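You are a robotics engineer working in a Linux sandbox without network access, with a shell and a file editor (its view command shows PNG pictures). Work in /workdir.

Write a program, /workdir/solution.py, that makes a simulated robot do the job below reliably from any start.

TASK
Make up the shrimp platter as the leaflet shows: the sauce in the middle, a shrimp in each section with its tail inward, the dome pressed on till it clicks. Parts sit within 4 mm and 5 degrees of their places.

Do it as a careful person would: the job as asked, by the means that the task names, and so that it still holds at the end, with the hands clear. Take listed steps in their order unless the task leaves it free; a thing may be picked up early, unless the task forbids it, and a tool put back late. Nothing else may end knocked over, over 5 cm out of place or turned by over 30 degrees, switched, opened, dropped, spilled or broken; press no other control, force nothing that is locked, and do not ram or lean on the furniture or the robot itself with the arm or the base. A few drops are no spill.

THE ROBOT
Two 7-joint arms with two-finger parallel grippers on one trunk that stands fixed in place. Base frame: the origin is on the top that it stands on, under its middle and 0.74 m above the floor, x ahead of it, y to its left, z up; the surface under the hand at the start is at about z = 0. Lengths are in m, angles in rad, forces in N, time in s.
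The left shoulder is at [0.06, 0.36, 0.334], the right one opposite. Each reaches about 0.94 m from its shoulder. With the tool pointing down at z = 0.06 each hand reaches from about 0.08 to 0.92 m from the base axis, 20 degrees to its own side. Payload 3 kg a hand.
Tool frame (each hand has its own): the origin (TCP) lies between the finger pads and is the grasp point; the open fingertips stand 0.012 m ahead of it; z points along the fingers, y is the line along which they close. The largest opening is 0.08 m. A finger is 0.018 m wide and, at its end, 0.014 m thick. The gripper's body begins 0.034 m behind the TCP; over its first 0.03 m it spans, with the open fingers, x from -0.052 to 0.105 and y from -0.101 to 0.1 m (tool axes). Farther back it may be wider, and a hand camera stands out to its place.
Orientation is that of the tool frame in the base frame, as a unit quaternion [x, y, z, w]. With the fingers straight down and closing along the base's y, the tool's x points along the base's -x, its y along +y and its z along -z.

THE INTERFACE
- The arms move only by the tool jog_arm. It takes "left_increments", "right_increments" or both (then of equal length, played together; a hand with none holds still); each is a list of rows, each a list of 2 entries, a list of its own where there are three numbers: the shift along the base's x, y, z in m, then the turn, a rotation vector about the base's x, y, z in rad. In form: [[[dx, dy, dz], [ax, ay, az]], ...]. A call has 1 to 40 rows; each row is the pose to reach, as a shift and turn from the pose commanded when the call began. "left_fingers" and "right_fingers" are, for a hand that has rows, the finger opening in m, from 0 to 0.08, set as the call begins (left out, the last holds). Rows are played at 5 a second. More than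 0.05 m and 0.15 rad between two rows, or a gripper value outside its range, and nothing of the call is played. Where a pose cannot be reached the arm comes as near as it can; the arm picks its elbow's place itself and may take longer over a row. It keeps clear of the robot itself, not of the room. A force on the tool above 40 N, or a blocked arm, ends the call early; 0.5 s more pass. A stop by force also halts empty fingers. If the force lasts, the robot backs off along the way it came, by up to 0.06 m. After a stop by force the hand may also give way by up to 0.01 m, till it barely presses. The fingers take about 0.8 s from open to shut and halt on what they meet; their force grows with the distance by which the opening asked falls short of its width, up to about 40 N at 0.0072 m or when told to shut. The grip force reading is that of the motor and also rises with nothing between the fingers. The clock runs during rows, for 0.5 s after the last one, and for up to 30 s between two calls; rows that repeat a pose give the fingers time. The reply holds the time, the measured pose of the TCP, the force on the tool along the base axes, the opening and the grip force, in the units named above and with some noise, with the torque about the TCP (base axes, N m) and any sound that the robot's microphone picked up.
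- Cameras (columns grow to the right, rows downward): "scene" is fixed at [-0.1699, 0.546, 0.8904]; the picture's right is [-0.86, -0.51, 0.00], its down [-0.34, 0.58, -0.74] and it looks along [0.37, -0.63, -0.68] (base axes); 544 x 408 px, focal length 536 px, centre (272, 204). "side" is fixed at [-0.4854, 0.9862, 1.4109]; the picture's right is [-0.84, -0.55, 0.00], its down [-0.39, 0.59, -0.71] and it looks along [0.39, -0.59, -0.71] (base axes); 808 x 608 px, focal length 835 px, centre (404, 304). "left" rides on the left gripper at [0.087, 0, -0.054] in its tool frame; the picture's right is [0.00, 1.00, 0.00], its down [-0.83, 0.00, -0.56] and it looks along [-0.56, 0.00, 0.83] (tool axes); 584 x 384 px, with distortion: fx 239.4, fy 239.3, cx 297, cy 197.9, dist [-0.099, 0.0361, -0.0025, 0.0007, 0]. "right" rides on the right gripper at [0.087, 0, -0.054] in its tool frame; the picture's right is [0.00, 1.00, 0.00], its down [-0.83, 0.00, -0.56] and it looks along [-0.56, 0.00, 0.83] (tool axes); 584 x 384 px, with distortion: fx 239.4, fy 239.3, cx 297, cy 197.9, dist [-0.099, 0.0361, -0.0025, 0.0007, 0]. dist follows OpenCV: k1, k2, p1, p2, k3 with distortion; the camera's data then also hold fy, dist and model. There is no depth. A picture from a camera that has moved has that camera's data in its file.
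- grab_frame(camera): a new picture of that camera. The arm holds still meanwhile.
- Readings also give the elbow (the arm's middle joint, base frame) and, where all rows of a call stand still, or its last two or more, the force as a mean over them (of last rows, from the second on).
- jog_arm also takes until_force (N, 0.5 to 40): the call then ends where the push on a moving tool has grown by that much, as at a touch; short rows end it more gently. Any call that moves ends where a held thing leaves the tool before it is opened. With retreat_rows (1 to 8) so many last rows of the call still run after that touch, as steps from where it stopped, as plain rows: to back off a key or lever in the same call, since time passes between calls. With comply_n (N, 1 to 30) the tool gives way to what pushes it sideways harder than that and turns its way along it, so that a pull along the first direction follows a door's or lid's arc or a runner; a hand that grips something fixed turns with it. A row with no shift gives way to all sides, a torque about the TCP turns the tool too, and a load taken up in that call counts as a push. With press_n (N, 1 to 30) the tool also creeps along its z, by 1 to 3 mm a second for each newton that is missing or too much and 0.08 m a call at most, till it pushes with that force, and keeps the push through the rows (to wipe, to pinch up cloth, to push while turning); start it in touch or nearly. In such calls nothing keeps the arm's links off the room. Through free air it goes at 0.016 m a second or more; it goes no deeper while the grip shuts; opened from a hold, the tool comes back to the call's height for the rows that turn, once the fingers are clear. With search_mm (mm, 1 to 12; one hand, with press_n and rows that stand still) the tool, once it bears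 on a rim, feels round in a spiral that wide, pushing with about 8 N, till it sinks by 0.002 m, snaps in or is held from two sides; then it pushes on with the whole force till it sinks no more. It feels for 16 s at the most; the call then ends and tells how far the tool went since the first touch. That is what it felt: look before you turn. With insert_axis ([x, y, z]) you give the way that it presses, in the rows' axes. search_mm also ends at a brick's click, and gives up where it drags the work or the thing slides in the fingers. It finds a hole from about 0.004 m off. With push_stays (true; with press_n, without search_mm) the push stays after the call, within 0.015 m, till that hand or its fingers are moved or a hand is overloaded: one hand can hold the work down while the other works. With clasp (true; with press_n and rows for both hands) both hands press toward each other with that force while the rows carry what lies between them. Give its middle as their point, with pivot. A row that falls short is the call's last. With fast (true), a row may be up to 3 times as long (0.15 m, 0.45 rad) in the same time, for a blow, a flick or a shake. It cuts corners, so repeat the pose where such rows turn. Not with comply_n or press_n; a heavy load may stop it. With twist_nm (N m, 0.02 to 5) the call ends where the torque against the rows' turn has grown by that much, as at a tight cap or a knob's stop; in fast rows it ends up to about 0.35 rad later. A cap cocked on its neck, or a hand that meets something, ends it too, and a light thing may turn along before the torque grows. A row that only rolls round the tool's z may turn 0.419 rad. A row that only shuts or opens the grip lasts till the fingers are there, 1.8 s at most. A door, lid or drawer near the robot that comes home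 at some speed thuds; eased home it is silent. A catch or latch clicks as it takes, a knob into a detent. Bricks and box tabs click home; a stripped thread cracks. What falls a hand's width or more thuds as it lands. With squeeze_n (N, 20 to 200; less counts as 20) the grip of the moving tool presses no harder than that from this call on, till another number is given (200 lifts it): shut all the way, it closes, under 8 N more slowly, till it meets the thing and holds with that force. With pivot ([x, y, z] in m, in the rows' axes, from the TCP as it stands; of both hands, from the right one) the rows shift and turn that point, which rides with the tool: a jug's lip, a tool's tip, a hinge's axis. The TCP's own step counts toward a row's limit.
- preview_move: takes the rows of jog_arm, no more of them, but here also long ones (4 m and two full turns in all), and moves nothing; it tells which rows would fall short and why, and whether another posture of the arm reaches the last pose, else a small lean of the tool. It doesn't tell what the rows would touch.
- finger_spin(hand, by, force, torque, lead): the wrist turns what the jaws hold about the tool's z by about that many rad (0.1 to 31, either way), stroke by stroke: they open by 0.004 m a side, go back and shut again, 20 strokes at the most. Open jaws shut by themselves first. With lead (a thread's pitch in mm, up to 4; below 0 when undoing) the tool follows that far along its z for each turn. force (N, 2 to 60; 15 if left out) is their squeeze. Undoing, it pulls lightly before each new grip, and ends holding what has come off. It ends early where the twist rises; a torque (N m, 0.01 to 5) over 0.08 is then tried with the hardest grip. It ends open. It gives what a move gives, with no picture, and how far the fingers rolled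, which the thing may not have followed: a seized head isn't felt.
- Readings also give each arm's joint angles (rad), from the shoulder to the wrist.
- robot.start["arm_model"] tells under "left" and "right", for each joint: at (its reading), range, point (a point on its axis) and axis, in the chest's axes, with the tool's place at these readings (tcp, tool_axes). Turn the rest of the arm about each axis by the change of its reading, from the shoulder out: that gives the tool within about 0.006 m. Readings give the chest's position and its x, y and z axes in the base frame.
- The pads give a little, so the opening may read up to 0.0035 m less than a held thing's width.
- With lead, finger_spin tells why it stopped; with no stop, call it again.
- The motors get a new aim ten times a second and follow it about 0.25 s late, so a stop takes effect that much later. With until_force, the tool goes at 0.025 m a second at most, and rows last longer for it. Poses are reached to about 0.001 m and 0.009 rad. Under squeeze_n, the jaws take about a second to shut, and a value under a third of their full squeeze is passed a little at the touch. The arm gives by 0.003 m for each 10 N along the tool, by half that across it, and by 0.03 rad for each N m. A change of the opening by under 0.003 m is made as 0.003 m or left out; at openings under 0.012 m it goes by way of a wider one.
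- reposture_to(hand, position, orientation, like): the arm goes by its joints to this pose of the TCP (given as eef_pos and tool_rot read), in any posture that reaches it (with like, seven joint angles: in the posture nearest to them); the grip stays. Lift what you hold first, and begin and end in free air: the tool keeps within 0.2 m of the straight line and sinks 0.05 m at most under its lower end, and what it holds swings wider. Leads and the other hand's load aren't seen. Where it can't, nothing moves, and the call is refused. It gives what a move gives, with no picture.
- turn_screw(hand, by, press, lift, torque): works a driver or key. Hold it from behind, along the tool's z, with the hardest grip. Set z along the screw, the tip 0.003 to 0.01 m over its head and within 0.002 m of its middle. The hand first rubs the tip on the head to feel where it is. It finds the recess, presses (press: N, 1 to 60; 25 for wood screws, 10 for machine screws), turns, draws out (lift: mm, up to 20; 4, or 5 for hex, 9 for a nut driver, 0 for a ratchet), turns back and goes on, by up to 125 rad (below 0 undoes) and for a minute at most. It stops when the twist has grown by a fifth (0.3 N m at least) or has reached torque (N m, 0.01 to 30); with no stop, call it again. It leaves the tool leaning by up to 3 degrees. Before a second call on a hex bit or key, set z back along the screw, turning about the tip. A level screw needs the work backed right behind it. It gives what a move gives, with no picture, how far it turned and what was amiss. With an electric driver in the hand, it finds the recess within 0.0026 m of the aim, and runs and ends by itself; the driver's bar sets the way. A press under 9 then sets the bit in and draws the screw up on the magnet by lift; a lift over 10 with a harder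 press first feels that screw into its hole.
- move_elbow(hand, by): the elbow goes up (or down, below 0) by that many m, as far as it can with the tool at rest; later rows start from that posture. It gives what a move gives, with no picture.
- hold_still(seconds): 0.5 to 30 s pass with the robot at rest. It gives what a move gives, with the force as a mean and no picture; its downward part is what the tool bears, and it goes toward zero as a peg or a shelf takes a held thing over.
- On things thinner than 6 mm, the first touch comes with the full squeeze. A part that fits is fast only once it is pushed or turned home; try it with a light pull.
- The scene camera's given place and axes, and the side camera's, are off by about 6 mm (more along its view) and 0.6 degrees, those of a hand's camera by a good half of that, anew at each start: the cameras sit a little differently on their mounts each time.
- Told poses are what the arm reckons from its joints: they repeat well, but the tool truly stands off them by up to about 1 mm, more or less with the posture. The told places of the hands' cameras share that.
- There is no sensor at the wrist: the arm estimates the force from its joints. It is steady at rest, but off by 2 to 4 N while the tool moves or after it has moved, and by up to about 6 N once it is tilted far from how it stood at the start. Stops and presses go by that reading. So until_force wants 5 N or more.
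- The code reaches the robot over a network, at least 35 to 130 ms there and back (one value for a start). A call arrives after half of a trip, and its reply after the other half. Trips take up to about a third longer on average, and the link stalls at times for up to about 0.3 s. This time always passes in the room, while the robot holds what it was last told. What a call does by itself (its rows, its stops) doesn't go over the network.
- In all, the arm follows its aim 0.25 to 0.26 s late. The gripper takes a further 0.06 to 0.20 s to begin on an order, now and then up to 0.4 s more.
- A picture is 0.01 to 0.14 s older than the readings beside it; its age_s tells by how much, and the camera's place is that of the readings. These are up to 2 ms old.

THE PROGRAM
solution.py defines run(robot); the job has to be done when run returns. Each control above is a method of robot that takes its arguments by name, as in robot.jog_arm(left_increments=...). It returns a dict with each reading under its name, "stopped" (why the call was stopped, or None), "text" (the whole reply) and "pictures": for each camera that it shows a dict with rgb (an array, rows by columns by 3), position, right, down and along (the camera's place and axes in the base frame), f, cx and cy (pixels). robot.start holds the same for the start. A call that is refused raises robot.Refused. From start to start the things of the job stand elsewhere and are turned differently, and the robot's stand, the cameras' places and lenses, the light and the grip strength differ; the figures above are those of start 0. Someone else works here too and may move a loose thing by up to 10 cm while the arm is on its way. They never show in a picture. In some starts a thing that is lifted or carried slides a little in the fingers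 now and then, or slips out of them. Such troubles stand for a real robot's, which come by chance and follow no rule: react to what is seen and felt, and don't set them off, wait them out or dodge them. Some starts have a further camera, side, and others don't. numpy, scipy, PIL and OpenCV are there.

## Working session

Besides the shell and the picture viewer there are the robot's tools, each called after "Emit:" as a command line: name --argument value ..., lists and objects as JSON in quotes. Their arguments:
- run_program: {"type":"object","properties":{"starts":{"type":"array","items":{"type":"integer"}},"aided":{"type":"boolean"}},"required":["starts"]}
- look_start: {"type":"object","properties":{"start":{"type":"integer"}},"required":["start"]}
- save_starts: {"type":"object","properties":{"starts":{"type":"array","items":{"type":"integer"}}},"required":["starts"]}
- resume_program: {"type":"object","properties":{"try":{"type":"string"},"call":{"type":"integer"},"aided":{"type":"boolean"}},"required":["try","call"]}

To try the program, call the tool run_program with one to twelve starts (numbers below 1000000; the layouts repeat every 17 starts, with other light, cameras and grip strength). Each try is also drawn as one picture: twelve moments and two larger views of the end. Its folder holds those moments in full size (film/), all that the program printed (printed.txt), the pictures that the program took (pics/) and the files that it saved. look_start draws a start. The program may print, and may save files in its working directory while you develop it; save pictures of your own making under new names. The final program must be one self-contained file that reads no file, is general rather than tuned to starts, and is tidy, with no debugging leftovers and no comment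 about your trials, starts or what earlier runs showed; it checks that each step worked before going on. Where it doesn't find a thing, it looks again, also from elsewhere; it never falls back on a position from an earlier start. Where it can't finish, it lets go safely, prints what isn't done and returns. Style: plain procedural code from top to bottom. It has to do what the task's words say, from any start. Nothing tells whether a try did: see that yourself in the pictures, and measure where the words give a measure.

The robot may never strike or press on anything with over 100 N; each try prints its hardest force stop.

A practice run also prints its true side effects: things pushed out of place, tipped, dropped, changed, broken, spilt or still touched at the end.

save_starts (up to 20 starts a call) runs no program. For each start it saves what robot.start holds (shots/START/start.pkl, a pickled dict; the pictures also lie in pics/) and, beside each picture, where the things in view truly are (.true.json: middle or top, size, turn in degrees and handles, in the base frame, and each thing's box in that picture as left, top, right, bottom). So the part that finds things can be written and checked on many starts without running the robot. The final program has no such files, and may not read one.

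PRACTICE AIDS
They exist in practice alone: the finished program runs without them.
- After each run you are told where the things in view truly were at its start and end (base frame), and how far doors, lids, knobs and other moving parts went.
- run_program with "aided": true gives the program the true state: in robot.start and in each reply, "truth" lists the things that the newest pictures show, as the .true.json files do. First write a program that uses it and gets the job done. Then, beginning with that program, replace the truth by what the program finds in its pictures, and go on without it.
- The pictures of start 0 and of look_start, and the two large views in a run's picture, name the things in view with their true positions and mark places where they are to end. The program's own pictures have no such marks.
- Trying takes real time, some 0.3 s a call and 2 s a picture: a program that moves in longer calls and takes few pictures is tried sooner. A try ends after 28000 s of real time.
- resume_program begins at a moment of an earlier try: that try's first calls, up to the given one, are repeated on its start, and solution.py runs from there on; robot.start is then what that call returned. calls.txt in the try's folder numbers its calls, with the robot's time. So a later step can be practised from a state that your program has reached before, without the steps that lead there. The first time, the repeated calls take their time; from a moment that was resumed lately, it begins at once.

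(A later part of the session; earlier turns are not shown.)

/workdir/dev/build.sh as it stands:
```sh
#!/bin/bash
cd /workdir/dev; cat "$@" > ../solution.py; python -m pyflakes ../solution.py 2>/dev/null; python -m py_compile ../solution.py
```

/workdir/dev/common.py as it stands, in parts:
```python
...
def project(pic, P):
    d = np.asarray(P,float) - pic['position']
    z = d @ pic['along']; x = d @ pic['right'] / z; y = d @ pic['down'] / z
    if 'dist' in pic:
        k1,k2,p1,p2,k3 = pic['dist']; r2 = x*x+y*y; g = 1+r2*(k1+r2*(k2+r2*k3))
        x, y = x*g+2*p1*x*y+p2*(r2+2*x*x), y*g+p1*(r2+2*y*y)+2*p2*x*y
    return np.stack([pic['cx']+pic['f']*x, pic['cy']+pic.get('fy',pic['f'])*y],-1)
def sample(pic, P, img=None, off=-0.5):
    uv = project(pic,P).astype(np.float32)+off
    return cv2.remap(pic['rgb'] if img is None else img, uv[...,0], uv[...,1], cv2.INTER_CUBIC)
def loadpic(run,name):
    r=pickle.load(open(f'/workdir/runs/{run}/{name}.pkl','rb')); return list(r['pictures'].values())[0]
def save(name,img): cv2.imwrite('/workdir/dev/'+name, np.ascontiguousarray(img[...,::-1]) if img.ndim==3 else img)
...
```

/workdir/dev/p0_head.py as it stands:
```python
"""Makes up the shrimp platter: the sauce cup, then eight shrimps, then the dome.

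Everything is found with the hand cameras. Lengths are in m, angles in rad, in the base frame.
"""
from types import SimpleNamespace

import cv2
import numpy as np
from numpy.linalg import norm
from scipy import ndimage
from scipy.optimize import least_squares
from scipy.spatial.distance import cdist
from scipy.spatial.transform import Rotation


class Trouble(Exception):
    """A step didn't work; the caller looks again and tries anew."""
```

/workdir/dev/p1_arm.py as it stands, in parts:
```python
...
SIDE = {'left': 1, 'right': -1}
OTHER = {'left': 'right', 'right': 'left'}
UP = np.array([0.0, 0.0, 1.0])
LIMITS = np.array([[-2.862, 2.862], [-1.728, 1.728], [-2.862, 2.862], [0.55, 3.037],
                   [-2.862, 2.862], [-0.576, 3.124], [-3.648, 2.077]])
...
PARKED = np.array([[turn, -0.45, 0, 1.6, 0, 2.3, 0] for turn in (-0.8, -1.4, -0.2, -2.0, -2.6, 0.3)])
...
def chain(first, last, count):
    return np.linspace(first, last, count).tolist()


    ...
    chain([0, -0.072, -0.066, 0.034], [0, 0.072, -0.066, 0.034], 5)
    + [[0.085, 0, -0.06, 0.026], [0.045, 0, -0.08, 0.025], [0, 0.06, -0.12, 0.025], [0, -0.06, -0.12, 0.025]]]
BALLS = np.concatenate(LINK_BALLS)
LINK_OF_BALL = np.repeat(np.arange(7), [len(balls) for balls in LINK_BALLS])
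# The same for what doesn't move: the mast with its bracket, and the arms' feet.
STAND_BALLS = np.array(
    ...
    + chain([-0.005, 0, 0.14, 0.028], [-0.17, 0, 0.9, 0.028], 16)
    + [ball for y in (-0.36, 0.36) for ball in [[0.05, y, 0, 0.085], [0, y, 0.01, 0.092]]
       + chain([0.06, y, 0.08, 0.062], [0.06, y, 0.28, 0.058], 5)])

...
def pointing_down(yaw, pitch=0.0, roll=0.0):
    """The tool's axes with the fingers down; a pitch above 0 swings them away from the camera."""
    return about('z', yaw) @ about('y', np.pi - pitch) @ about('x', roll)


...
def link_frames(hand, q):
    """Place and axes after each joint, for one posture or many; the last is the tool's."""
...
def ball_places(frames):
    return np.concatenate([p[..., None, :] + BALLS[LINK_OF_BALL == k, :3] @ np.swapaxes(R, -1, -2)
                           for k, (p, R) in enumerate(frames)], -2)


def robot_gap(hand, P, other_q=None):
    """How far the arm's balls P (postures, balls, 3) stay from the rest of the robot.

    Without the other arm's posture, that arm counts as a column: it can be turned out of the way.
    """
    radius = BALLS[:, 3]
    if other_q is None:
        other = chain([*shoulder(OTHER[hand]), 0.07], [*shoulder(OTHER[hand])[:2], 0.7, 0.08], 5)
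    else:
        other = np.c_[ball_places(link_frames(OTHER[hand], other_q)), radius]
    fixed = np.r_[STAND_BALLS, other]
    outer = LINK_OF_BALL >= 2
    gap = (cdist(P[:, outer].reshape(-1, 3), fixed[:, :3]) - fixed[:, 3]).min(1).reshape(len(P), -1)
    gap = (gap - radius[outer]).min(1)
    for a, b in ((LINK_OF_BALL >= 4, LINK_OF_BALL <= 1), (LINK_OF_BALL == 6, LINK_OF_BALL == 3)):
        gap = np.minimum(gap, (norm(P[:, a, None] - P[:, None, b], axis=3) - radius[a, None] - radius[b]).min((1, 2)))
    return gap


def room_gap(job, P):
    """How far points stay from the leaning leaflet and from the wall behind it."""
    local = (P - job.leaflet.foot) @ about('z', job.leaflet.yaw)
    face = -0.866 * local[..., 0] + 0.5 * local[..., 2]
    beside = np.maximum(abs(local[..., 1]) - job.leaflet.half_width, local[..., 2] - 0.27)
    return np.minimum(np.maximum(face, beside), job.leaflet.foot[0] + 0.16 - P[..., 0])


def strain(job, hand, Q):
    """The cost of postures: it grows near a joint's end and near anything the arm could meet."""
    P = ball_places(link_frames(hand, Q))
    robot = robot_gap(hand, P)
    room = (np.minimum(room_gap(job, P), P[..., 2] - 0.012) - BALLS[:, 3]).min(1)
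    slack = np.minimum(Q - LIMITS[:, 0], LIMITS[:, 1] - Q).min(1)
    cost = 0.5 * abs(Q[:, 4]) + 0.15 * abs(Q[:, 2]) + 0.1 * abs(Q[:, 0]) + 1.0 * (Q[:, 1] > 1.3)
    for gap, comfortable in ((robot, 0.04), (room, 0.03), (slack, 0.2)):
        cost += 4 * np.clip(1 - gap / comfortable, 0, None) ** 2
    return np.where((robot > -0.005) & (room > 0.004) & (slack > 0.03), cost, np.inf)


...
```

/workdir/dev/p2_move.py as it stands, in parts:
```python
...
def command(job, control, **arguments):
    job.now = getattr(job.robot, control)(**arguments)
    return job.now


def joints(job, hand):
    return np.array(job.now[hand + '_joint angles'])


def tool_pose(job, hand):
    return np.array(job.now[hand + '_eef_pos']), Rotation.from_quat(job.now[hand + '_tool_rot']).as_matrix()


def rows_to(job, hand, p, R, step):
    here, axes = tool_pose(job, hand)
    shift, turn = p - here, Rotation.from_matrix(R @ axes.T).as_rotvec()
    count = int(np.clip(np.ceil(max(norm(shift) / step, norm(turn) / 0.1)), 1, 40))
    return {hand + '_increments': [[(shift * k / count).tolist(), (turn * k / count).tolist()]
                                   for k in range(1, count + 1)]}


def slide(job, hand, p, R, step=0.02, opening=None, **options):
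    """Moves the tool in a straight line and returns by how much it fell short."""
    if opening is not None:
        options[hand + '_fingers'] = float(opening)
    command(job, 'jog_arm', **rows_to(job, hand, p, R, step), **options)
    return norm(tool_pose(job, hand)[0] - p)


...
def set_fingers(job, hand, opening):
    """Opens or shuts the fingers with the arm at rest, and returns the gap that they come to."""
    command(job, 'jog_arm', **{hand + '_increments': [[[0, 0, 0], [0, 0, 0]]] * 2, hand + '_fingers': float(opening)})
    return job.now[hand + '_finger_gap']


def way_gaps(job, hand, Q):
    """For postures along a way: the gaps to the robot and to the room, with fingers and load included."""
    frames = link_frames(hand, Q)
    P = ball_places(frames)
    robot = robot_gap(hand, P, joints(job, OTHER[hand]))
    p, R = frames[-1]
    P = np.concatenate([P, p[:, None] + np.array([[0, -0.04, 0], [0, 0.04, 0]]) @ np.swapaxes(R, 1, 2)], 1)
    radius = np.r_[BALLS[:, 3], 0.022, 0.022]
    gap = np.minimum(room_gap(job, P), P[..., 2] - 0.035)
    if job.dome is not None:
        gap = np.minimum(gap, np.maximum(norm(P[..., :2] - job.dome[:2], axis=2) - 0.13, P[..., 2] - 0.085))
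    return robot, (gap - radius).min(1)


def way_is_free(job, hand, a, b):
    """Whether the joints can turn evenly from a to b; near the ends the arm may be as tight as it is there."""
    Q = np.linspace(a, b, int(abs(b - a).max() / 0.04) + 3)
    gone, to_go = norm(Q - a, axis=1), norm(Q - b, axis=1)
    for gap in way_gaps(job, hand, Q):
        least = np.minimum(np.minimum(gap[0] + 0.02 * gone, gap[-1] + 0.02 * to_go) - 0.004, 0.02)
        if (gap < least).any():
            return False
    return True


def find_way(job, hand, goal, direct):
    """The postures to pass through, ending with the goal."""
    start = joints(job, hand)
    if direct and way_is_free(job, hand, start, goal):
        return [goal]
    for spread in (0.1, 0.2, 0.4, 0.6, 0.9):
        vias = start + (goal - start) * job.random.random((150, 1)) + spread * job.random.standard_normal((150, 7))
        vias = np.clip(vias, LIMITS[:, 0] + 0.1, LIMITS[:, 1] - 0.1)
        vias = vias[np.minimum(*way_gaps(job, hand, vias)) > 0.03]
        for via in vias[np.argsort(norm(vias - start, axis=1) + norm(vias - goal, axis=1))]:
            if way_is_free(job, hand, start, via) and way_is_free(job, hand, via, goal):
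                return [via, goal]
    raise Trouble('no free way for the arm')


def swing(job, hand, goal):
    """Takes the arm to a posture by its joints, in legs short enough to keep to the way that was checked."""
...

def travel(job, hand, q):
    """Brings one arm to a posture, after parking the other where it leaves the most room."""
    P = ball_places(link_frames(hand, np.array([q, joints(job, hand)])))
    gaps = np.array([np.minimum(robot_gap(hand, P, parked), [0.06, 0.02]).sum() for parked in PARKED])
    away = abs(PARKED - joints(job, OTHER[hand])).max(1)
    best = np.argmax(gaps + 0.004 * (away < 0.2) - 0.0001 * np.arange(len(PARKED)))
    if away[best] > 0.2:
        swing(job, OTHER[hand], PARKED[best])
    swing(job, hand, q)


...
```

Emit:
run_program --starts '[1,7,16,9,12,6]' --aided true

```text
start 1: the program ran to its end; ended at 119 s after 94 calls; force stops 0; side effects: none; picture: runs/010_start1/film.png
truly, at the start (base frame, m): blue shrimp platter middle [0.538, 0.191, 0.012], turned 92.0 degrees; cocktail sauce cup middle [0.448, -0.027, 0.026], turned -90.0 degrees; cooked shrimp middle [0.252, 0.267, 0.008], turned -2.0 degrees; cooked shrimp middle [0.101, -0.021, 0.008], turned 129.0 degrees; cooked shrimp middle [0.22, -0.239, 0.013], turned 175.0 degrees; cooked shrimp middle [0.35, 0.2, 0.008], turned 110.0 degrees; cooked shrimp middle [0.515, -0.139, 0.012], turned -89.0 degrees; cooked shrimp middle [0.479, -0.252, 0.012], turned 173.0 degrees; cooked shrimp middle [0.277, 0.097, 0.008], turned -113.0 degrees; cooked shrimp middle [0.358, -0.182, 0.016], turned -110.0 degrees; clear platter dome middle [0.284, 0.488, 0.042], turned 84.0 degrees; shrimp platter leaflet middle [0.651, -0.191, 0.133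], turned -91.0 degrees; blue cutting board middle [0.358, -0.11, 0.004], turned -90.0 degrees
truly, at the end (base frame, m): blue shrimp platter middle [0.538, 0.191, 0.012], turned 92.0 degrees; cocktail sauce cup middle [0.448, -0.027, 0.026], turned -90.0 degrees; cooked shrimp middle [0.252, 0.267, 0.008], turned -2.0 degrees; cooked shrimp middle [0.101, -0.021, 0.008], turned 129.0 degrees; cooked shrimp middle [0.22, -0.239, 0.013], turned 175.0 degrees; cooked shrimp middle [0.35, 0.2, 0.008], turned 110.0 degrees; cooked shrimp middle [0.515, -0.139, 0.012], turned -89.0 degrees; cooked shrimp middle [0.479, -0.252, 0.012], turned 173.0 degrees; cooked shrimp middle [0.277, 0.097, 0.008], turned -113.0 degrees; cooked shrimp middle [0.358, -0.182, 0.016], turned -110.0 degrees; clear platter dome middle [0.284, 0.488, 0.042], turned 84.0 degrees; blue cutting board middle [0.358, -0.11, 0.004], turned -90.0 degrees; celery piece middle [0.306, -0.31, 0.017], turned -75.0 degrees; sausage piece middle [0.245, -0.31, 0.02], turned -106.0 degrees; chicken piece middle [0.367, -0.31, 0.02], turned -97.0 degrees
truly, parts that move: third window sash turns from 0 (shut) to 80 (open) degrees: 0 at the start, 0 to 0 on the way, 0 at the end
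no platter view right 1
no platter view left 1

start 7: the program ran to its end; ended at 97 s after 93 calls; force stops 0; side effects: none; picture: runs/010_start7/film.png
truly, at the start (base frame, m): blue shrimp platter middle [0.323, 0.133, 0.012], turned -91.0 degrees; cocktail sauce cup middle [0.44, -0.128, 0.026], turned 96.0 degrees; cooked shrimp middle [0.252, -0.144, 0.016], turned -146.0 degrees; cooked shrimp middle [0.052, -0.107, 0.008], turned 101.0 degrees; cooked shrimp middle [0.038, -0.233, 0.008], turned -14.0 degrees; cooked shrimp middle [0.297, -0.058, 0.016], turned -141.0 degrees; cooked shrimp middle [0.356, -0.167, 0.016], turned -108.0 degrees; cooked shrimp middle [0.345, -0.245, 0.016], turned -150.0 degrees; cooked shrimp middle [0.419, -0.329, 0.008], turned -37.0 degrees; cooked shrimp middle [0.453, -0.206, 0.014], turned -99.0 degrees; clear platter dome middle [0.413, 0.483, 0.042], turned -135.0 degrees; shrimp platter leaflet middle [0.59, -0.249, 0.133], turned -89.0 degrees; chicken piece middle [0.317, -0.36, 0.02], turned -97.0 degrees; chicken piece middle [0.317, -0.421, 0.02], turned -71.0 degrees; blue cutting board middle [0.308, -0.16, 0.004], turned -90.0 degrees; small glass lid middle [0.478, -0.575, 0.026], turned -90.0 degrees
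truly, at the end (base frame, m): blue shrimp platter middle [0.323, 0.133, 0.012], turned -91.0 degrees; cocktail sauce cup middle [0.44, -0.128, 0.026], turned 96.0 degrees; cooked shrimp middle [0.252, -0.144, 0.016], turned -146.0 degrees; cooked shrimp middle [0.052, -0.107, 0.008], turned 101.0 degrees; cooked shrimp middle [0.038, -0.233, 0.008], turned -14.0 degrees; cooked shrimp middle [0.297, -0.058, 0.016], turned -141.0 degrees; cooked shrimp middle [0.356, -0.167, 0.016], turned -108.0 degrees; cooked shrimp middle [0.345, -0.245, 0.016], turned -150.0 degrees; cooked shrimp middle [0.419, -0.329, 0.008], turned -37.0 degrees; cooked shrimp middle [0.453, -0.206, 0.014], turned -99.0 degrees; clear platter dome middle [0.413, 0.483, 0.042], turned -135.0 degrees
TROUBLE [0.052, -0.107, 0.008] left 95 0 [ 0.94  0.33  0.59  2.47 -0.45  0.43 -2.51] the arm refuses the way
TROUBLE [0.038, -0.233, 0.008] left 180 0 [ 1.59  0.52  0.01  2.04 -0.01  0.58 -0.21] the arm refuses the way

start 16: the program ran to its end; ended at 97 s after 92 calls; force stops 0; side effects: none; picture: runs/010_start16/film.png
truly, at the start (base frame, m): blue shrimp platter middle [0.368, 0.13, 0.012], turned -90.0 degrees; cocktail sauce cup middle [0.395, -0.056, 0.026], turned -81.0 degrees; cooked shrimp middle [0.246, -0.076, 0.016], turned -99.0 degrees; cooked shrimp middle [0.418, -0.151, 0.016], turned 123.0 degrees; cooked shrimp middle [0.116, -0.026, 0.008], turned -91.0 degrees; cooked shrimp middle [0.184, -0.227, 0.008], turned -54.0 degrees; cooked shrimp middle [0.273, -0.262, 0.016], turned 164.0 degrees; cooked shrimp middle [0.191, 0.087, 0.008], turned 102.0 degrees; cooked shrimp middle [0.345, -0.123, 0.016], turned 2.0 degrees; cooked shrimp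 middle [0.452, -0.373, 0.008], turned 128.0 degrees; clear platter dome middle [0.43, 0.464, 0.042], turned 119.0 degrees; shrimp platter leaflet middle [0.629, -0.205, 0.133], turned -92.0 degrees; blue cutting board middle [0.358, -0.16, 0.004], turned -90.0 degrees; chicken piece middle [0.367, -0.36, 0.02], turned -97.0 degrees
truly, at the end (base frame, m): blue shrimp platter middle [0.368, 0.13, 0.012], turned -90.0 degrees; cocktail sauce cup middle [0.395, -0.056, 0.026], turned -81.0 degrees; cooked shrimp middle [0.246, -0.076, 0.016], turned -99.0 degrees; cooked shrimp middle [0.418, -0.151, 0.016], turned 123.0 degrees; cooked shrimp middle [0.116, -0.026, 0.008], turned -91.0 degrees; cooked shrimp middle [0.184, -0.227, 0.008], turned -54.0 degrees; cooked shrimp middle [0.273, -0.262, 0.016], turned 164.0 degrees; cooked shrimp middle [0.191, 0.087, 0.008], turned 102.0 degrees; cooked shrimp middle [0.345, -0.123, 0.016], turned 2.0 degrees; cooked shrimp middle [0.452, -0.373, 0.008], turned 128.0 degrees; clear platter dome middle [0.43, 0.464, 0.042], turned 119.0 degrees; blue cutting board middle [0.358, -0.16, 0.004], turned -90.0 degrees; shrimp platter leaflet middle [0.629, -0.205, 0.133], turned -92.0 degrees; chicken piece middle [0.367, -0.36, 0.02], turned -97.0 degrees; celery piece middle [0.306, -0.36, 0.017], turned -75.0 degrees; sausage piece middle [0.245, -0.36, 0.02], turned -106.0 degrees
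truly, parts that move: third window handle turns from 0 (shut) to 90 (open) degrees: 0 at the start, 0 to 0 on the way, 0 at the end
TROUBLE [0.184, -0.227, 0.008] left 95 0 [ 1.36  0.51 -0.01  2.05  0.01  0.58 -2.65] the arm refuses the way

start 9: the program ran to its end; ended at 114 s after 90 calls; force stops 0; side effects: none; picture: runs/010_start9/film.png
truly, at the start (base frame, m): blue shrimp platter middle [0.368, 0.28, 0.012], turned -90.0 degrees; cocktail sauce cup middle [0.259, -0.101, 0.026], turned 178.0 degrees; cooked shrimp middle [0.197, 0.066, 0.012], turned 173.0 degrees; cooked shrimp middle [0.474, -0.23, 0.008], turned 9.0 degrees; cooked shrimp middle [0.497, -0.005, 0.016], turned -177.0 degrees; cooked shrimp middle [0.345, -0.003, 0.016], turned -17.0 degrees; cooked shrimp middle [0.502, 0.102, 0.015], turned 76.0 degrees; cooked shrimp middle [0.331, -0.141, 0.015], turned -172.0 degrees; cooked shrimp middle [0.124, -0.002, 0.008], turned -10.0 degrees; cooked shrimp middle [0.477, -0.108, 0.016], turned -87.0 degrees; clear platter dome middle [0.272, 0.613, 0.042], turned -106.0 degrees; shrimp platter leaflet middle [0.64, -0.109, 0.133], turned -90.0 degrees; blue cutting board middle [0.358, -0.01, 0.004], turned -90.0 degrees
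truly, at the end (base frame, m): blue shrimp platter middle [0.368, 0.28, 0.012], turned -90.0 degrees; cocktail sauce cup middle [0.259, -0.101, 0.026], turned 178.0 degrees; cooked shrimp middle [0.197, 0.066, 0.012], turned 173.0 degrees; cooked shrimp middle [0.474, -0.23, 0.008], turned 9.0 degrees; cooked shrimp middle [0.497, -0.005, 0.016], turned -177.0 degrees; cooked shrimp middle [0.345, -0.003, 0.016], turned -17.0 degrees; cooked shrimp middle [0.502, 0.102, 0.015], turned 76.0 degrees; cooked shrimp middle [0.331, -0.141, 0.015], turned -172.0 degrees; cooked shrimp middle [0.124, -0.002, 0.008], turned -10.0 degrees; cooked shrimp middle [0.477, -0.108, 0.016], turned -87.0 degrees; clear platter dome middle [0.272, 0.613, 0.042], turned -106.0 degrees; shrimp platter leaflet middle [0.64, -0.109, 0.133], turned -90.0 degrees; chicken piece middle [0.367, -0.21, 0.02], turned -97.0 degrees; blue cutting board middle [0.358, -0.01, 0.004], turned -90.0 degrees; chicken piece middle [0.367, -0.271, 0.02], turned -70.0 degrees; celery piece middle [0.306, -0.21, 0.017], turned -75.0 degrees
no platter view right 1

start 12: the program ran to its end; ended at 112 s after 95 calls; force stops 0; side effects: none; picture: runs/010_start12/film.png
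truly, at the start (base frame, m): blue shrimp platter middle [0.255, 0.15, 0.012], turned 178.0 degrees; cocktail sauce cup middle [0.467, -0.051, 0.023], turned 25.0 degrees; cooked shrimp middle [0.343, -0.109, 0.016], turned -113.0 degrees; cooked shrimp middle [0.181, -0.038, 0.008], turned -172.0 degrees; cooked shrimp middle [0.185, -0.162, 0.008], turned -157.0 degrees; cooked shrimp middle [0.268, -0.283, 0.016], turned 91.0 degrees; cooked shrimp middle [0.451, 0.035, 0.008], turned 168.0 degrees; cooked shrimp middle [0.393, -0.308, 0.016], turned 124.0 degrees; cooked shrimp middle [0.206, -0.26, 0.012], turned 113.0 degrees; cooked shrimp middle [0.506, -0.302, 0.014], turned 103.0 degrees; clear platter dome middle [0.304, 0.449, 0.042], turned 6.0 degrees; shrimp platter leaflet middle [0.642, -0.315, 0.133], turned -90.0 degrees; blue cutting board middle [0.36, -0.191, 0.004], turned -90.0 degrees; chicken piece middle [0.367, -0.41, 0.02], turned -97.0 degrees
truly, at the end (base frame, m): blue shrimp platter middle [0.255, 0.15, 0.012], turned 178.0 degrees; cocktail sauce cup middle [0.467, -0.051, 0.023], turned 25.0 degrees; cooked shrimp middle [0.343, -0.109, 0.016], turned -113.0 degrees; cooked shrimp middle [0.181, -0.038, 0.008], turned -172.0 degrees; cooked shrimp middle [0.185, -0.162, 0.008], turned -157.0 degrees; cooked shrimp middle [0.268, -0.283, 0.016], turned 91.0 degrees; cooked shrimp middle [0.451, 0.035, 0.008], turned 168.0 degrees; cooked shrimp middle [0.393, -0.308, 0.016], turned 124.0 degrees; cooked shrimp middle [0.206, -0.26, 0.012], turned 113.0 degrees; cooked shrimp middle [0.506, -0.302, 0.014], turned 103.0 degrees; clear platter dome middle [0.304, 0.449, 0.042], turned 6.0 degrees
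TROUBLE [0.268, -0.283, 0.016] left 95 0 [ 1.25  0.7   0.02  1.69 -0.02  0.76 -3.33] the arm refuses the way

start 6: the program ran to its end; ended at 109 s after 92 calls; force stops 0; side effects: none; picture: runs/010_start6/film.png
truly, at the start (base frame, m): blue shrimp platter middle [0.341, 0.171, 0.012], turned -92.0 degrees; cocktail sauce cup middle [0.488, -0.092, 0.026], turned -147.0 degrees; cooked shrimp middle [0.121, 0.024, 0.008], turned -132.0 degrees; cooked shrimp middle [0.268, -0.24, 0.016], turned 19.0 degrees; cooked shrimp middle [0.495, -0.204, 0.016], turned -77.0 degrees; cooked shrimp middle [0.319, -0.016, 0.016], turned 175.0 degrees; cooked shrimp middle [0.179, -0.195, 0.008], turned -166.0 degrees; cooked shrimp middle [0.277, -0.148, 0.016], turned -104.0 degrees; cooked shrimp middle [0.354, -0.134, 0.016], turned 177.0 degrees; cooked shrimp middle [0.434, -0.207, 0.016], turned -81.0 degrees; clear platter dome middle [0.393, 0.499, 0.042], turned -108.0 degrees; shrimp platter leaflet middle [0.642, -0.215, 0.133], turned -90.0 degrees; blue cutting board middle [0.358, -0.11, 0.004], turned -90.0 degrees; chicken piece middle [0.367, -0.31, 0.02], turned -97.0 degrees
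truly, at the end (base frame, m): blue shrimp platter middle [0.341, 0.171, 0.012], turned -92.0 degrees; cocktail sauce cup middle [0.488, -0.092, 0.026], turned -147.0 degrees; cooked shrimp middle [0.121, 0.024, 0.008], turned -132.0 degrees; cooked shrimp middle [0.268, -0.24, 0.016], turned 19.0 degrees; cooked shrimp middle [0.495, -0.204, 0.016], turned -77.0 degrees; cooked shrimp middle [0.319, -0.016, 0.016], turned 175.0 degrees; cooked shrimp middle [0.179, -0.195, 0.008], turned -166.0 degrees; cooked shrimp middle [0.277, -0.148, 0.016], turned -104.0 degrees; cooked shrimp middle [0.354, -0.134, 0.016], turned 177.0 degrees; cooked shrimp middle [0.434, -0.207, 0.016], turned -81.0 degrees; clear platter dome middle [0.393, 0.499, 0.042], turned -108.0 degrees; shrimp platter leaflet middle [0.642, -0.215, 0.133], turned -90.0 degrees; chicken piece middle [0.367, -0.31, 0.02], turned -97.0 degrees; blue cutting board middle [0.358, -0.11, 0.004], turned -90.0 degrees; chicken piece middle [0.367, -0.371, 0.02], turned -71.0 degrees; celery piece middle [0.306, -0.31, 0.017], turned -75.0 degrees
```

```bash
cd /workdir/dev; cat > exp.py <<'EOF'
def run(robot):
    np.set_printoptions(precision=2, suppress=True)
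    job = SimpleNamespace(robot=robot, now=robot.start, random=np.random.default_rng(0), dome=None,
        leaflet=SimpleNamespace(foot=np.array([0.50, 0, 0]), yaw=0.0, half_width=1.0))
    for h in SIDE:
        p, R = tool_pose(job, h)
        slide(job, h, np.array([0.42, SIDE[h] * max(0.25, SIDE[h] * p[1]), 0.40]), R, step=0.04)
    h = 'left'
    for q in ([1.36, 0.51, -0.01, 2.05, 0.01, 0.58, -2.65], [1.25, 0.7, 0.02, 1.69, -0.02, 0.76, -3.33], [1.59, 0.52, 0.01, 2.04, -0.01, 0.58, -0.21], [0.94, 0.33, 0.59, 2.47, -0.45, 0.43, -2.51]):
        q = np.array(q); q0 = np.array([0.6, 0.1, 0, 2.3, 0, 0.74, q[6]])
        try:
            swing(job, h, q0); travel(job, h, q); print('ok')
            continue
        except Trouble as e: print(e)
        print('at', joints(job, h), 'other', joints(job, 'right'))
        a = joints(job, h)
        for f in np.linspace(0.3, 1, 8):
            qq = a + f * (q - a); p, R = link_frames(h, qq)[-1]
            try: command(job, 'reposture_to', hand=h, position=p.tolist(), orientation=Rotation.from_matrix(R).as_quat().tolist(), like=qq.tolist())
            except robot.Refused as e:
                print(round(f, 2), p, e, np.array(way_gaps(job, h, qq[None])).T * 100); break
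        p, R = link_frames(h, q)[-1]
        print(robot.preview_move(**rows_to(job, h, p, R, 0.01))['text'][:300], np.array(way_gaps(job, h, q[None])).T * 100)
        print('short', slide(job, h, p, R), joints(job, h) - q, robot.preview_move(**rows_to(job, h, p + 0.07 * R[:, 2], R, 0.01))['text'][:300])
        slide(job, h, np.array([0.3, -0.05, 0.15]), R)
EOF
./build.sh p0_head.py p1_arm.py p2_move.py exp.py
```

```text
(no output)
```

Emit:
run_program --starts '[7]' --aided true

```text
start 7: the program ran to its end; ended at 73 s after 70 calls; force stops 0; side effects: none; picture: runs/011_start7/film.png
truly, at the start (base frame, m): blue shrimp platter middle [0.323, 0.133, 0.012], turned -91.0 degrees; cocktail sauce cup middle [0.44, -0.128, 0.026], turned 96.0 degrees; cooked shrimp middle [0.252, -0.144, 0.016], turned -146.0 degrees; cooked shrimp middle [0.052, -0.107, 0.008], turned 101.0 degrees; cooked shrimp middle [0.038, -0.233, 0.008], turned -14.0 degrees; cooked shrimp middle [0.297, -0.058, 0.016], turned -141.0 degrees; cooked shrimp middle [0.356, -0.167, 0.016], turned -108.0 degrees; cooked shrimp middle [0.345, -0.245, 0.016], turned -150.0 degrees; cooked shrimp middle [0.419, -0.329, 0.008], turned -37.0 degrees; cooked shrimp middle [0.453, -0.206, 0.014], turned -99.0 degrees; clear platter dome middle [0.413, 0.483, 0.042], turned -135.0 degrees; shrimp platter leaflet middle [0.59, -0.249, 0.133], turned -89.0 degrees; chicken piece middle [0.317, -0.36, 0.02], turned -97.0 degrees; chicken piece middle [0.317, -0.421, 0.02], turned -71.0 degrees; blue cutting board middle [0.308, -0.16, 0.004], turned -90.0 degrees; small glass lid middle [0.478, -0.575, 0.026], turned -90.0 degrees
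truly, at the end (base frame, m): blue shrimp platter middle [0.323, 0.133, 0.012], turned -91.0 degrees; cocktail sauce cup middle [0.44, -0.128, 0.026], turned 96.0 degrees; cooked shrimp middle [0.252, -0.144, 0.016], turned -146.0 degrees; cooked shrimp middle [0.052, -0.107, 0.008], turned 101.0 degrees; cooked shrimp middle [0.038, -0.233, 0.008], turned -14.0 degrees; cooked shrimp middle [0.297, -0.058, 0.016], turned -141.0 degrees; cooked shrimp middle [0.356, -0.167, 0.016], turned -108.0 degrees; cooked shrimp middle [0.345, -0.245, 0.016], turned -150.0 degrees; cooked shrimp middle [0.419, -0.329, 0.008], turned -37.0 degrees; cooked shrimp middle [0.453, -0.206, 0.014], turned -99.0 degrees; clear platter dome middle [0.413, 0.483, 0.042], turned -135.0 degrees; blue cutting board middle [0.308, -0.16, 0.004], turned -90.0 degrees; chicken piece middle [0.317, -0.36, 0.02], turned -97.0 degrees; celery piece middle [0.256, -0.36, 0.017], turned -75.0 degrees; shrimp platter leaflet middle [0.59, -0.249, 0.133], turned -89.0 degrees; sausage piece middle [0.195, -0.36, 0.02], turned -106.0 degrees
the arm refuses the way
at [ 1.14  0.45  0.13  2.06 -0.09  0.7  -2.65] other [-1.34 -0.45 -0.04  1.6  -0.01  2.3   0.02]
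0.7 [ 0.2  -0.21  0.09] it found no way there; nothing moved [[4.06 3.56]]
left hand would fall short: row 2, 3 (row 2: the arm would meet the robot's body; short by 0.009 m and 0.017 rad; no clear posture reaches the last pose from here; it does with the tool turned by [-0.175, 0.192, 0.0] rad about the base axes) [[2.71 3.01]]
short 0.016240325186751618 [-0.15 -0.01  0.13  0.   -0.1   0.05  0.04] left hand would fall short: row 1, 2, 3, 4, 5, 6, 7, 8 (row 1: the arm would meet the robot's body; short by 0.007 m and 0.0 rad; no clear posture reaches the last pose from here; it does with the tool turned by [-0.175, 0.192, 0.0] rad about the base axes)
the arm refuses the way
at [ 1.09  0.67  0.13  1.68 -0.17  0.69 -3.34] other [-0.2  -0.45  0.    1.6  -0.    2.3   0.  ]
1.0 [ 0.26 -0.28  0.09] it found no way there; nothing moved [[5.4  3.36]]
every row is in reach [[5.4  3.36]]
short 0.00036940888374968297 [-0.08  0.    0.09  0.01 -0.08 -0.01  0.05] every row is in reach
the arm refuses the way
at [ 1.41  0.35  0.02  2.17  0.02  0.62 -0.11] other [-1.34 -0.45 -0.04  1.61 -0.01  2.29  0.02]
0.6 [ 0.08 -0.22  0.1 ] it found no way there; nothing moved [[1.66 4.75]]
left hand would fall short: row 1, 2, 3, 4, 5, 6 (row 1: the arm would meet the robot's body; short by 0.005 m and 0.017 rad; no clear posture reaches the last pose from here) [[1.65 2.78]]
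short 0.051912160505117586 [-0.13 -0.08  0.06  0.06 -0.03  0.02  0.08] left hand would fall short: row 1, 2, 3, 4, 5, 6, 7, 8, 9, 10, 11 (row 1: the arm would meet the robot's body; short by 0.009 m and 0.017 rad; no clear posture reaches the last pose from here)
the arm refuses the way
at [ 0.85  0.29  0.59  2.46 -0.38  0.43 -2.46] other [-1.34 -0.45 -0.04  1.6  -0.01  2.29  0.02]
0.3 [ 0.08 -0.12  0.1 ] it found no way there; nothing moved [[6.68 4.25]]
every row is in reach [[4.19 2.93]]
short 0.0008606099938702048 [-0.39  0.16  0.36 -0.04 -0.37  0.13  0.26] every row is in reach
```

```bash
cd /workdir/dev; cat > exp.py <<'EOF'
import re
def probe(job, h, a, b, R, via=None):
    here, axes = tool_pose(job, h); w = Rotation.from_matrix(R @ axes.T).as_rotvec()
    P = np.linspace(a, b, 38)
    rows = [[(np.array(a) + [0, 0, 0.15] - here).tolist(), w.tolist()]] + [[(p - here).tolist(), w.tolist()] for p in P]
    t = job.robot.preview_move(**{h + '_increments': rows})['text']
    m = re.search(r'\(row (\d+): ([^;]*);', t)
    if not m: return None, t[:40]
    return P[max(int(m[1]) - 2, 0)], m[2][-18:] + (' EARLY' if int(m[1]) < 3 else '')
def run(robot):
    np.set_printoptions(precision=3, suppress=True)
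    job = SimpleNamespace(robot=robot, now=robot.start, random=np.random.default_rng(0), dome=None,
        leaflet=SimpleNamespace(foot=np.array([0.50, 0, 0]), yaw=0.0, half_width=1.0))
    for h in SIDE:
        p, R = tool_pose(job, h)
        slide(job, h, np.array([0.42, SIDE[h] * max(0.25, SIDE[h] * p[1]), 0.40]), R, step=0.04)
    h = 'left'
    swing(job, 'right', PARKED[1]); swing(job, h, np.array([0.9, 0.1, 0, 2.3, 0, 0.9, 0])); set_fingers(job, h, 0.0)
    B = np.array([0.06, -0.36, 0])
    for ang in (100, 75, 50):
        u = np.array([np.cos(np.radians(ang)), np.sin(np.radians(ang)), 0]); out = []
        for z in (0.01, 0.04, 0.08, 0.12, 0.16, 0.22):
            R = pointing_down(np.radians(ang) + np.pi, 0.9)
            p, why = probe(job, h, B + u * 0.19 + UP * z, B + u * 0.04 + UP * z, R)
            out.append((z, None if p is None else round(norm((p - B)[:2]), 3), why[-9:]))
        print('base tip', ang, out)
    for ang in (90, 50):
        u = np.array([np.cos(np.radians(ang)), np.sin(np.radians(ang)), 0])
        for yaw in (0, 90, 180):
            out = []
            for z in (0.015, 0.05, 0.09):
                p, why = probe(job, h, B + u * 0.26 + UP * z, B + u * 0.08 + UP * z, pointing_down(np.radians(ang - 180 + yaw)))
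                out.append((z, None if p is None else round(norm((p - B)[:2]), 3), why[-9:]))
            print('base down', ang, yaw, out)
    swing(job, h, np.array([0.6, 0.1, 0, 2.3, 0, 0.9, 1.5]))
    for ang in (0, 60):
        u = np.array([np.cos(np.radians(ang)), np.sin(np.radians(ang)), 0]); out = []
        for z in (0.02, 0.06, 0.1, 0.15, 0.25, 0.35, 0.5, 0.65):
            p, why = probe(job, h, u * 0.13 + UP * z, -u * 0.1 + UP * z, pointing_down(np.radians(ang) + np.pi, 0.9))
            out.append((z, None if p is None else round(p @ u, 3), why[-9:]))
        print('mast tip', ang, out)
EOF
./build.sh p0_head.py p1_arm.py p2_move.py exp.py
```

```text
(no output)
```

Emit:
run_program --starts '[7]' --aided true

```text
start 7: the program ran to its end; ended at 17 s after 59 calls; force stops 0; side effects: none; picture: runs/012_start7/film.png
truly, at the start (base frame, m): blue shrimp platter middle [0.323, 0.133, 0.012], turned -91.0 degrees; cocktail sauce cup middle [0.44, -0.128, 0.026], turned 96.0 degrees; cooked shrimp middle [0.252, -0.144, 0.016], turned -146.0 degrees; cooked shrimp middle [0.052, -0.107, 0.008], turned 101.0 degrees; cooked shrimp middle [0.038, -0.233, 0.008], turned -14.0 degrees; cooked shrimp middle [0.297, -0.058, 0.016], turned -141.0 degrees; cooked shrimp middle [0.356, -0.167, 0.016], turned -108.0 degrees; cooked shrimp middle [0.345, -0.245, 0.016], turned -150.0 degrees; cooked shrimp middle [0.419, -0.329, 0.008], turned -37.0 degrees; cooked shrimp middle [0.453, -0.206, 0.014], turned -99.0 degrees; clear platter dome middle [0.413, 0.483, 0.042], turned -135.0 degrees; shrimp platter leaflet middle [0.59, -0.249, 0.133], turned -89.0 degrees; chicken piece middle [0.317, -0.36, 0.02], turned -97.0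 degrees; chicken piece middle [0.317, -0.421, 0.02], turned -71.0 degrees; blue cutting board middle [0.308, -0.16, 0.004], turned -90.0 degrees; small glass lid middle [0.478, -0.575, 0.026], turned -90.0 degrees
truly, at the end (base frame, m): blue shrimp platter middle [0.323, 0.133, 0.012], turned -91.0 degrees; cocktail sauce cup middle [0.44, -0.128, 0.026], turned 96.0 degrees; cooked shrimp middle [0.252, -0.144, 0.016], turned -146.0 degrees; cooked shrimp middle [0.052, -0.107, 0.008], turned 101.0 degrees; cooked shrimp middle [0.038, -0.233, 0.008], turned -14.0 degrees; cooked shrimp middle [0.297, -0.058, 0.016], turned -141.0 degrees; cooked shrimp middle [0.356, -0.167, 0.016], turned -108.0 degrees; cooked shrimp middle [0.345, -0.245, 0.016], turned -150.0 degrees; cooked shrimp middle [0.419, -0.329, 0.008], turned -37.0 degrees; cooked shrimp middle [0.453, -0.206, 0.014], turned -99.0 degrees; clear platter dome middle [0.413, 0.483, 0.042], turned -135.0 degrees; blue cutting board middle [0.308, -0.16, 0.004], turned -90.0 degrees; shrimp platter leaflet middle [0.59, -0.249, 0.133], turned -89.0 degrees
base tip 100 [(0.01, np.float64(0.19), 'ody EARLY'), (0.04, np.float64(0.19), 'ody EARLY'), (0.08, np.float64(0.19), 'ody EARLY'), (0.12, np.float64(0.19), 'ody EARLY'), (0.16, np.float64(0.19), 'ody EARLY'), (0.22, np.float64(0.19), 'ody EARLY')]
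base tip 75 [(0.01, np.float64(0.097), "ot's body"), (0.04, np.float64(0.113), "ot's body"), (0.08, np.float64(0.113), "ot's body"), (0.12, np.float64(0.113), "ot's body"), (0.16, np.float64(0.105), "ot's body"), (0.22, np.float64(0.076), 'other arm')]
base tip 50 [(0.01, np.float64(0.097), "ot's body"), (0.04, np.float64(0.117), "ot's body"), (0.08, np.float64(0.117), "ot's body"), (0.12, np.float64(0.117), "ot's body"), (0.16, np.float64(0.109), "ot's body"), (0.22, np.float64(0.093), 'other arm')]
base down 90 0 [(0.015, np.float64(0.148), "ot's body"), (0.05, np.float64(0.148), "ot's body"), (0.09, np.float64(0.148), "ot's body")]
base down 90 90 [(0.015, np.float64(0.26), 'ody EARLY'), (0.05, np.float64(0.26), 'ody EARLY'), (0.09, np.float64(0.202), "ot's body")]
base down 90 180 [(0.015, np.float64(0.26), 'ody EARLY'), (0.05, np.float64(0.26), 'ody EARLY'), (0.09, np.float64(0.26), 'ody EARLY')]
base down 50 0 [(0.015, np.float64(0.153), "ot's body"), (0.05, np.float64(0.158), 'other arm'), (0.09, np.float64(0.168), 'other arm')]
base down 50 90 [(0.015, np.float64(0.206), "ot's body"), (0.05, np.float64(0.206), "ot's body"), (0.09, np.float64(0.202), "ot's body")]
base down 50 180 [(0.015, np.float64(0.211), "ot's body"), (0.05, np.float64(0.211), "ot's body"), (0.09, np.float64(0.202), "ot's body")]
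mast tip 0 [(0.02, np.float64(0.13), 'ody EARLY'), (0.06, np.float64(0.13), 'ody EARLY'), (0.1, np.float64(0.13), 'ody EARLY'), (0.15, np.float64(0.13), 'ody EARLY'), (0.25, np.float64(0.13), 'ody EARLY'), (0.35, np.float64(0.13), 'ody EARLY'), (0.5, np.float64(0.13), 'er) EARLY'), (0.65, np.float64(0.13), 'er) EARLY')]
mast tip 60 [(0.02, np.float64(0.13), 'er) EARLY'), (0.06, np.float64(0.13), 'er) EARLY'), (0.1, np.float64(0.13), 'er) EARLY'), (0.15, np.float64(0.13), 'er) EARLY'), (0.25, np.float64(0.13), 'er) EARLY'), (0.35, np.float64(0.13), 'er) EARLY'), (0.5, np.float64(-0.05), "ot's body"), (0.65, np.float64(-0.081), "ot's body")]
```

```bash
cd /workdir/dev; python - <<'EOF'
s=open('p1_arm.py').read()
s=s.replace("""    + [[0.085, 0, -0.06, 0.026], [0.045, 0, -0.08, 0.025], [0, 0.06, -0.12, 0.025], [0, -0.06, -0.12, 0.025]]]""",
"""    + [[0.082, 0, -0.06, 0.026], [0.045, 0, -0.08, 0.025], [-0.032, 0, -0.056, 0.019]]
    + [ball for s in (-1, 1) for ball in ([0, 0.06 * s, -0.12, 0.025], [0, 0.036 * s, 0, 0.011])]]""")
s=s.replace("""# The same for what doesn't move: the mast with its bracket, and the arms' feet.""","""IS_FINGER = (LINK_OF_BALL == 6) & (BALLS[:, 2] == 0)
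# The same for what doesn't move: the mast with its bracket, and the columns under the shoulders.""")
s=s.replace("""    + [ball for y in (-0.36, 0.36) for ball in [[0.05, y, 0, 0.085], [0, y, 0.01, 0.092]]
       + chain([0.06, y, 0.08, 0.062], [0.06, y, 0.28, 0.058], 5)])""","""    + [ball for y in (-0.36, 0.36) for ball in chain([0.06, y, 0.16, 0.062], [0.06, y, 0.28, 0.06], 4)])""")
s=s.replace("""    gap = (gap - radius[outer]).min(1)
""","""    beside = np.hypot(P[:, outer, 0] - 0.06, abs(P[:, outer, 1]) - 0.36) - 0.1
    feet = np.where(P[:, outer, 2] > 0.145, np.hypot(np.maximum(beside, 0), P[:, outer, 2] - 0.145), beside)
    gap = (np.minimum(gap, feet) - radius[outer]).min(1)
""")
s=s.replace("room = (np.minimum(room_gap(job, P), P[..., 2] - 0.012) - BALLS[:, 3]).min(1)","room = (np.minimum(room_gap(job, P), P[..., 2] + IS_FINGER) - BALLS[:, 3]).min(1)")
s=s.replace("(robot > -0.005)","(robot > -0.002)")
open('p1_arm.py','w').write(s)
s=open('p2_move.py').read()
a=s.index("def way_gaps("); b=s.index("def way_is_free")
s=s[:a]+'''def way_gaps(job, hand, Q):
    """For postures along a way: the gaps to the robot, and to the room with what stands on the table."""
    P = ball_places(link_frames(hand, Q))
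    gap = np.minimum(room_gap(job, P), P[..., 2] - 0.045)
    if job.dome is not None:
        gap = np.minimum(gap, np.maximum(norm(P[..., :2] - job.dome[:2], axis=2) - 0.13, P[..., 2] - 0.085))
    return robot_gap(hand, P, joints(job, OTHER[hand])), (gap - BALLS[:, 3] - 0.01 * IS_FINGER).min(1)


'''+s[b:]
a=s.index("def find_way("); b=s.index("def travel")
s=s[:a]+'''def find_way(job, hand, goal):
    """The postures to pass through, ending with the goal."""
    start = joints(job, hand)
    if way_is_free(job, hand, start, goal):
        return [goal]
    for spread in (0.1, 0.2, 0.3, 0.45, 0.6, 0.9):
        vias = start + (goal - start) * job.random.random((150, 1)) + spread * job.random.standard_normal((150, 7))
        vias = np.clip(vias, LIMITS[:, 0] + 0.1, LIMITS[:, 1] - 0.1)
        vias = vias[np.minimum(*way_gaps(job, hand, vias)) > 0.03]
        for via in vias[np.argsort(norm(vias - start, axis=1) + norm(vias - goal, axis=1))]:
            if way_is_free(job, hand, start, via) and way_is_free(job, hand, via, goal):
                return [via, goal]
    raise Trouble('no free way for the arm')


def turn_joints(job, hand, q):
    """Turns the joints evenly to q, in legs short enough to keep to that way; tight bits go in straight lines."""
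    start = joints(job, hand)
    p, R = link_frames(hand, q)[-1]
    if abs(q - start)[:6].max() < 1.3:
        try:
            command(job, 'reposture_to', hand=hand, position=p.tolist(),
                    orientation=Rotation.from_matrix(R).as_quat().tolist(), like=q.tolist())
        except job.robot.Refused:
            pass
        else:
            if job.now['stopped']:
                raise Trouble(job.now['stopped'])
            return
    here, axes = tool_pose(job, hand)
    if norm(p - here) < 0.08 and Rotation.from_matrix(R @ axes.T).magnitude() < 0.4 and abs(q - start).max() < 1:
        if slide(job, hand, p, R) > 0.02:
            raise Trouble('the arm is blocked')
    else:
        turn_joints(job, hand, (start + q) / 2)
        turn_joints(job, hand, q)


def swing(job, hand, goal):
    for q in find_way(job, hand, goal):
        turn_joints(job, hand, q)


'''+s[b:]
open('p2_move.py','w').write(s)
EOF
cat > ortho.py <<'EOF'
from common import *
import sys
xs=np.arange(0.72,-0.08,-0.0025); ys=np.arange(0.78,-0.68,-0.0025)
G=np.stack(np.broadcast_arrays(xs[:,None],ys[None,:],0.008),-1)
out=[]
for s in (1,7,16,9,12,6):
    acc=np.zeros(G.shape,np.uint8); best=np.full(G.shape[:2],-1.0)
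    for n in ('sl0','sl1','sl2','sr0','sr1','sr2'):
        p=loadpic(f'010_start{s}',n); uv=project(p,G); d=G-p['position']; cos=(d@p['along'])/np.linalg.norm(d,axis=-1)
        ok=(cos>0.55)&(uv[...,0]>0)&(uv[...,0]<584)&(uv[...,1]>0)&((uv[...,1]<255)|((abs(uv[...,0]-297)<75)&(uv[...,1]<360)))
        w=np.where(ok,-d[...,2]/np.linalg.norm(d,axis=-1),-1); m=w>best; acc[m]=sample(p,G)[m]; best=np.maximum(best,w)
    out.append(acc)
save('m1.png',np.vstack([np.hstack(out[:3]),np.hstack(out[3:])]))
EOF
python ortho.py
```

```text
(no output)
```

View /workdir/dev/m1.png

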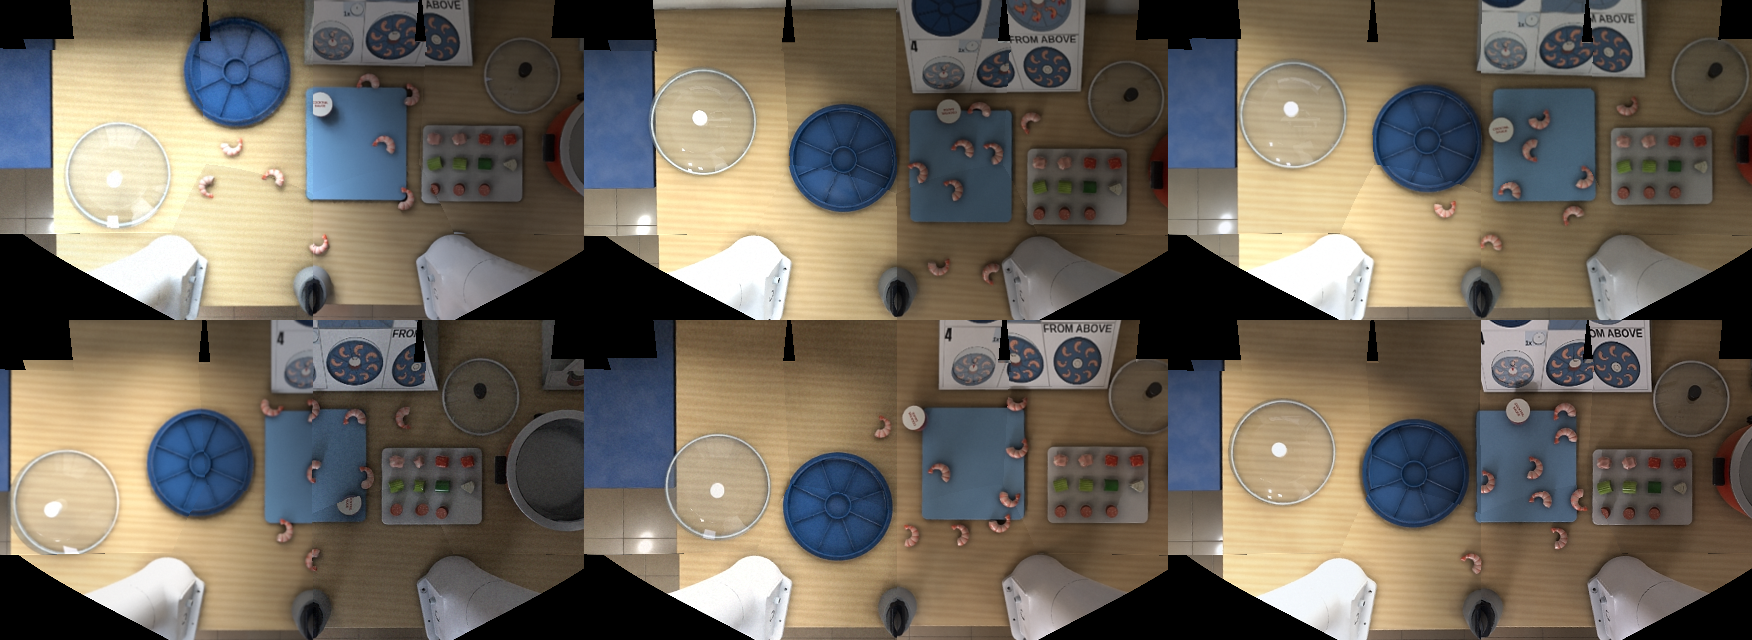

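Emit:
save_starts --starts '[100,101,102,103,104,105,106,107,108,109,110,111,112,113,114,115,116,117,118,119]'

```text
shots/100: start.pkl, pics/000_scene.true.json, pics/000_right.true.json, pics/000_left.true.json, pics/000_side.true.json
shots/101: start.pkl, pics/000_scene.true.json, pics/000_right.true.json, pics/000_left.true.json, pics/000_side.true.json
shots/102: start.pkl, pics/000_scene.true.json, pics/000_right.true.json, pics/000_left.true.json, pics/000_side.true.json
shots/103: start.pkl, pics/000_scene.true.json, pics/000_right.true.json, pics/000_left.true.json, pics/000_side.true.json
shots/104: start.pkl, pics/000_scene.true.json, pics/000_right.true.json, pics/000_left.true.json, pics/000_side.true.json
shots/105: start.pkl, pics/000_scene.true.json, pics/000_right.true.json, pics/000_left.true.json, pics/000_side.true.json
shots/106: start.pkl, pics/000_scene.true.json, pics/000_right.true.json, pics/000_left.true.json, pics/000_side.true.json
shots/107: start.pkl, pics/000_scene.true.json, pics/000_right.true.json, pics/000_left.true.json, pics/000_side.true.json
shots/108: start.pkl, pics/000_scene.true.json, pics/000_right.true.json, pics/000_left.true.json, pics/000_side.true.json
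shots/109: start.pkl, pics/000_scene.true.json, pics/000_right.true.json, pics/000_left.true.json, pics/000_side.true.json
shots/110: start.pkl, pics/000_scene.true.json, pics/000_right.true.json, pics/000_left.true.json, pics/000_side.true.json
shots/111: start.pkl, pics/000_scene.true.json, pics/000_right.true.json, pics/000_left.true.json, pics/000_side.true.json
shots/112: start.pkl, pics/000_scene.true.json, pics/000_right.true.json, pics/000_left.true.json, pics/000_side.true.json
shots/113: start.pkl, pics/000_scene.true.json, pics/000_right.true.json, pics/000_left.true.json, pics/000_side.true.json
shots/114: start.pkl, pics/000_scene.true.json, pics/000_right.true.json, pics/000_left.true.json, pics/000_side.true.json
shots/115: start.pkl, pics/000_scene.true.json, pics/000_right.true.json, pics/000_left.true.json, pics/000_side.true.json
shots/116: start.pkl, pics/000_scene.true.json, pics/000_right.true.json, pics/000_left.true.json, pics/000_side.true.json
shots/117: start.pkl, pics/000_scene.true.json, pics/000_right.true.json, pics/000_left.true.json, pics/000_side.true.json
shots/118: start.pkl, pics/000_scene.true.json, pics/000_right.true.json, pics/000_left.true.json, pics/000_side.true.json
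shots/119: start.pkl, pics/000_scene.true.json, pics/000_right.true.json, pics/000_left.true.json, pics/000_side.true.json
```

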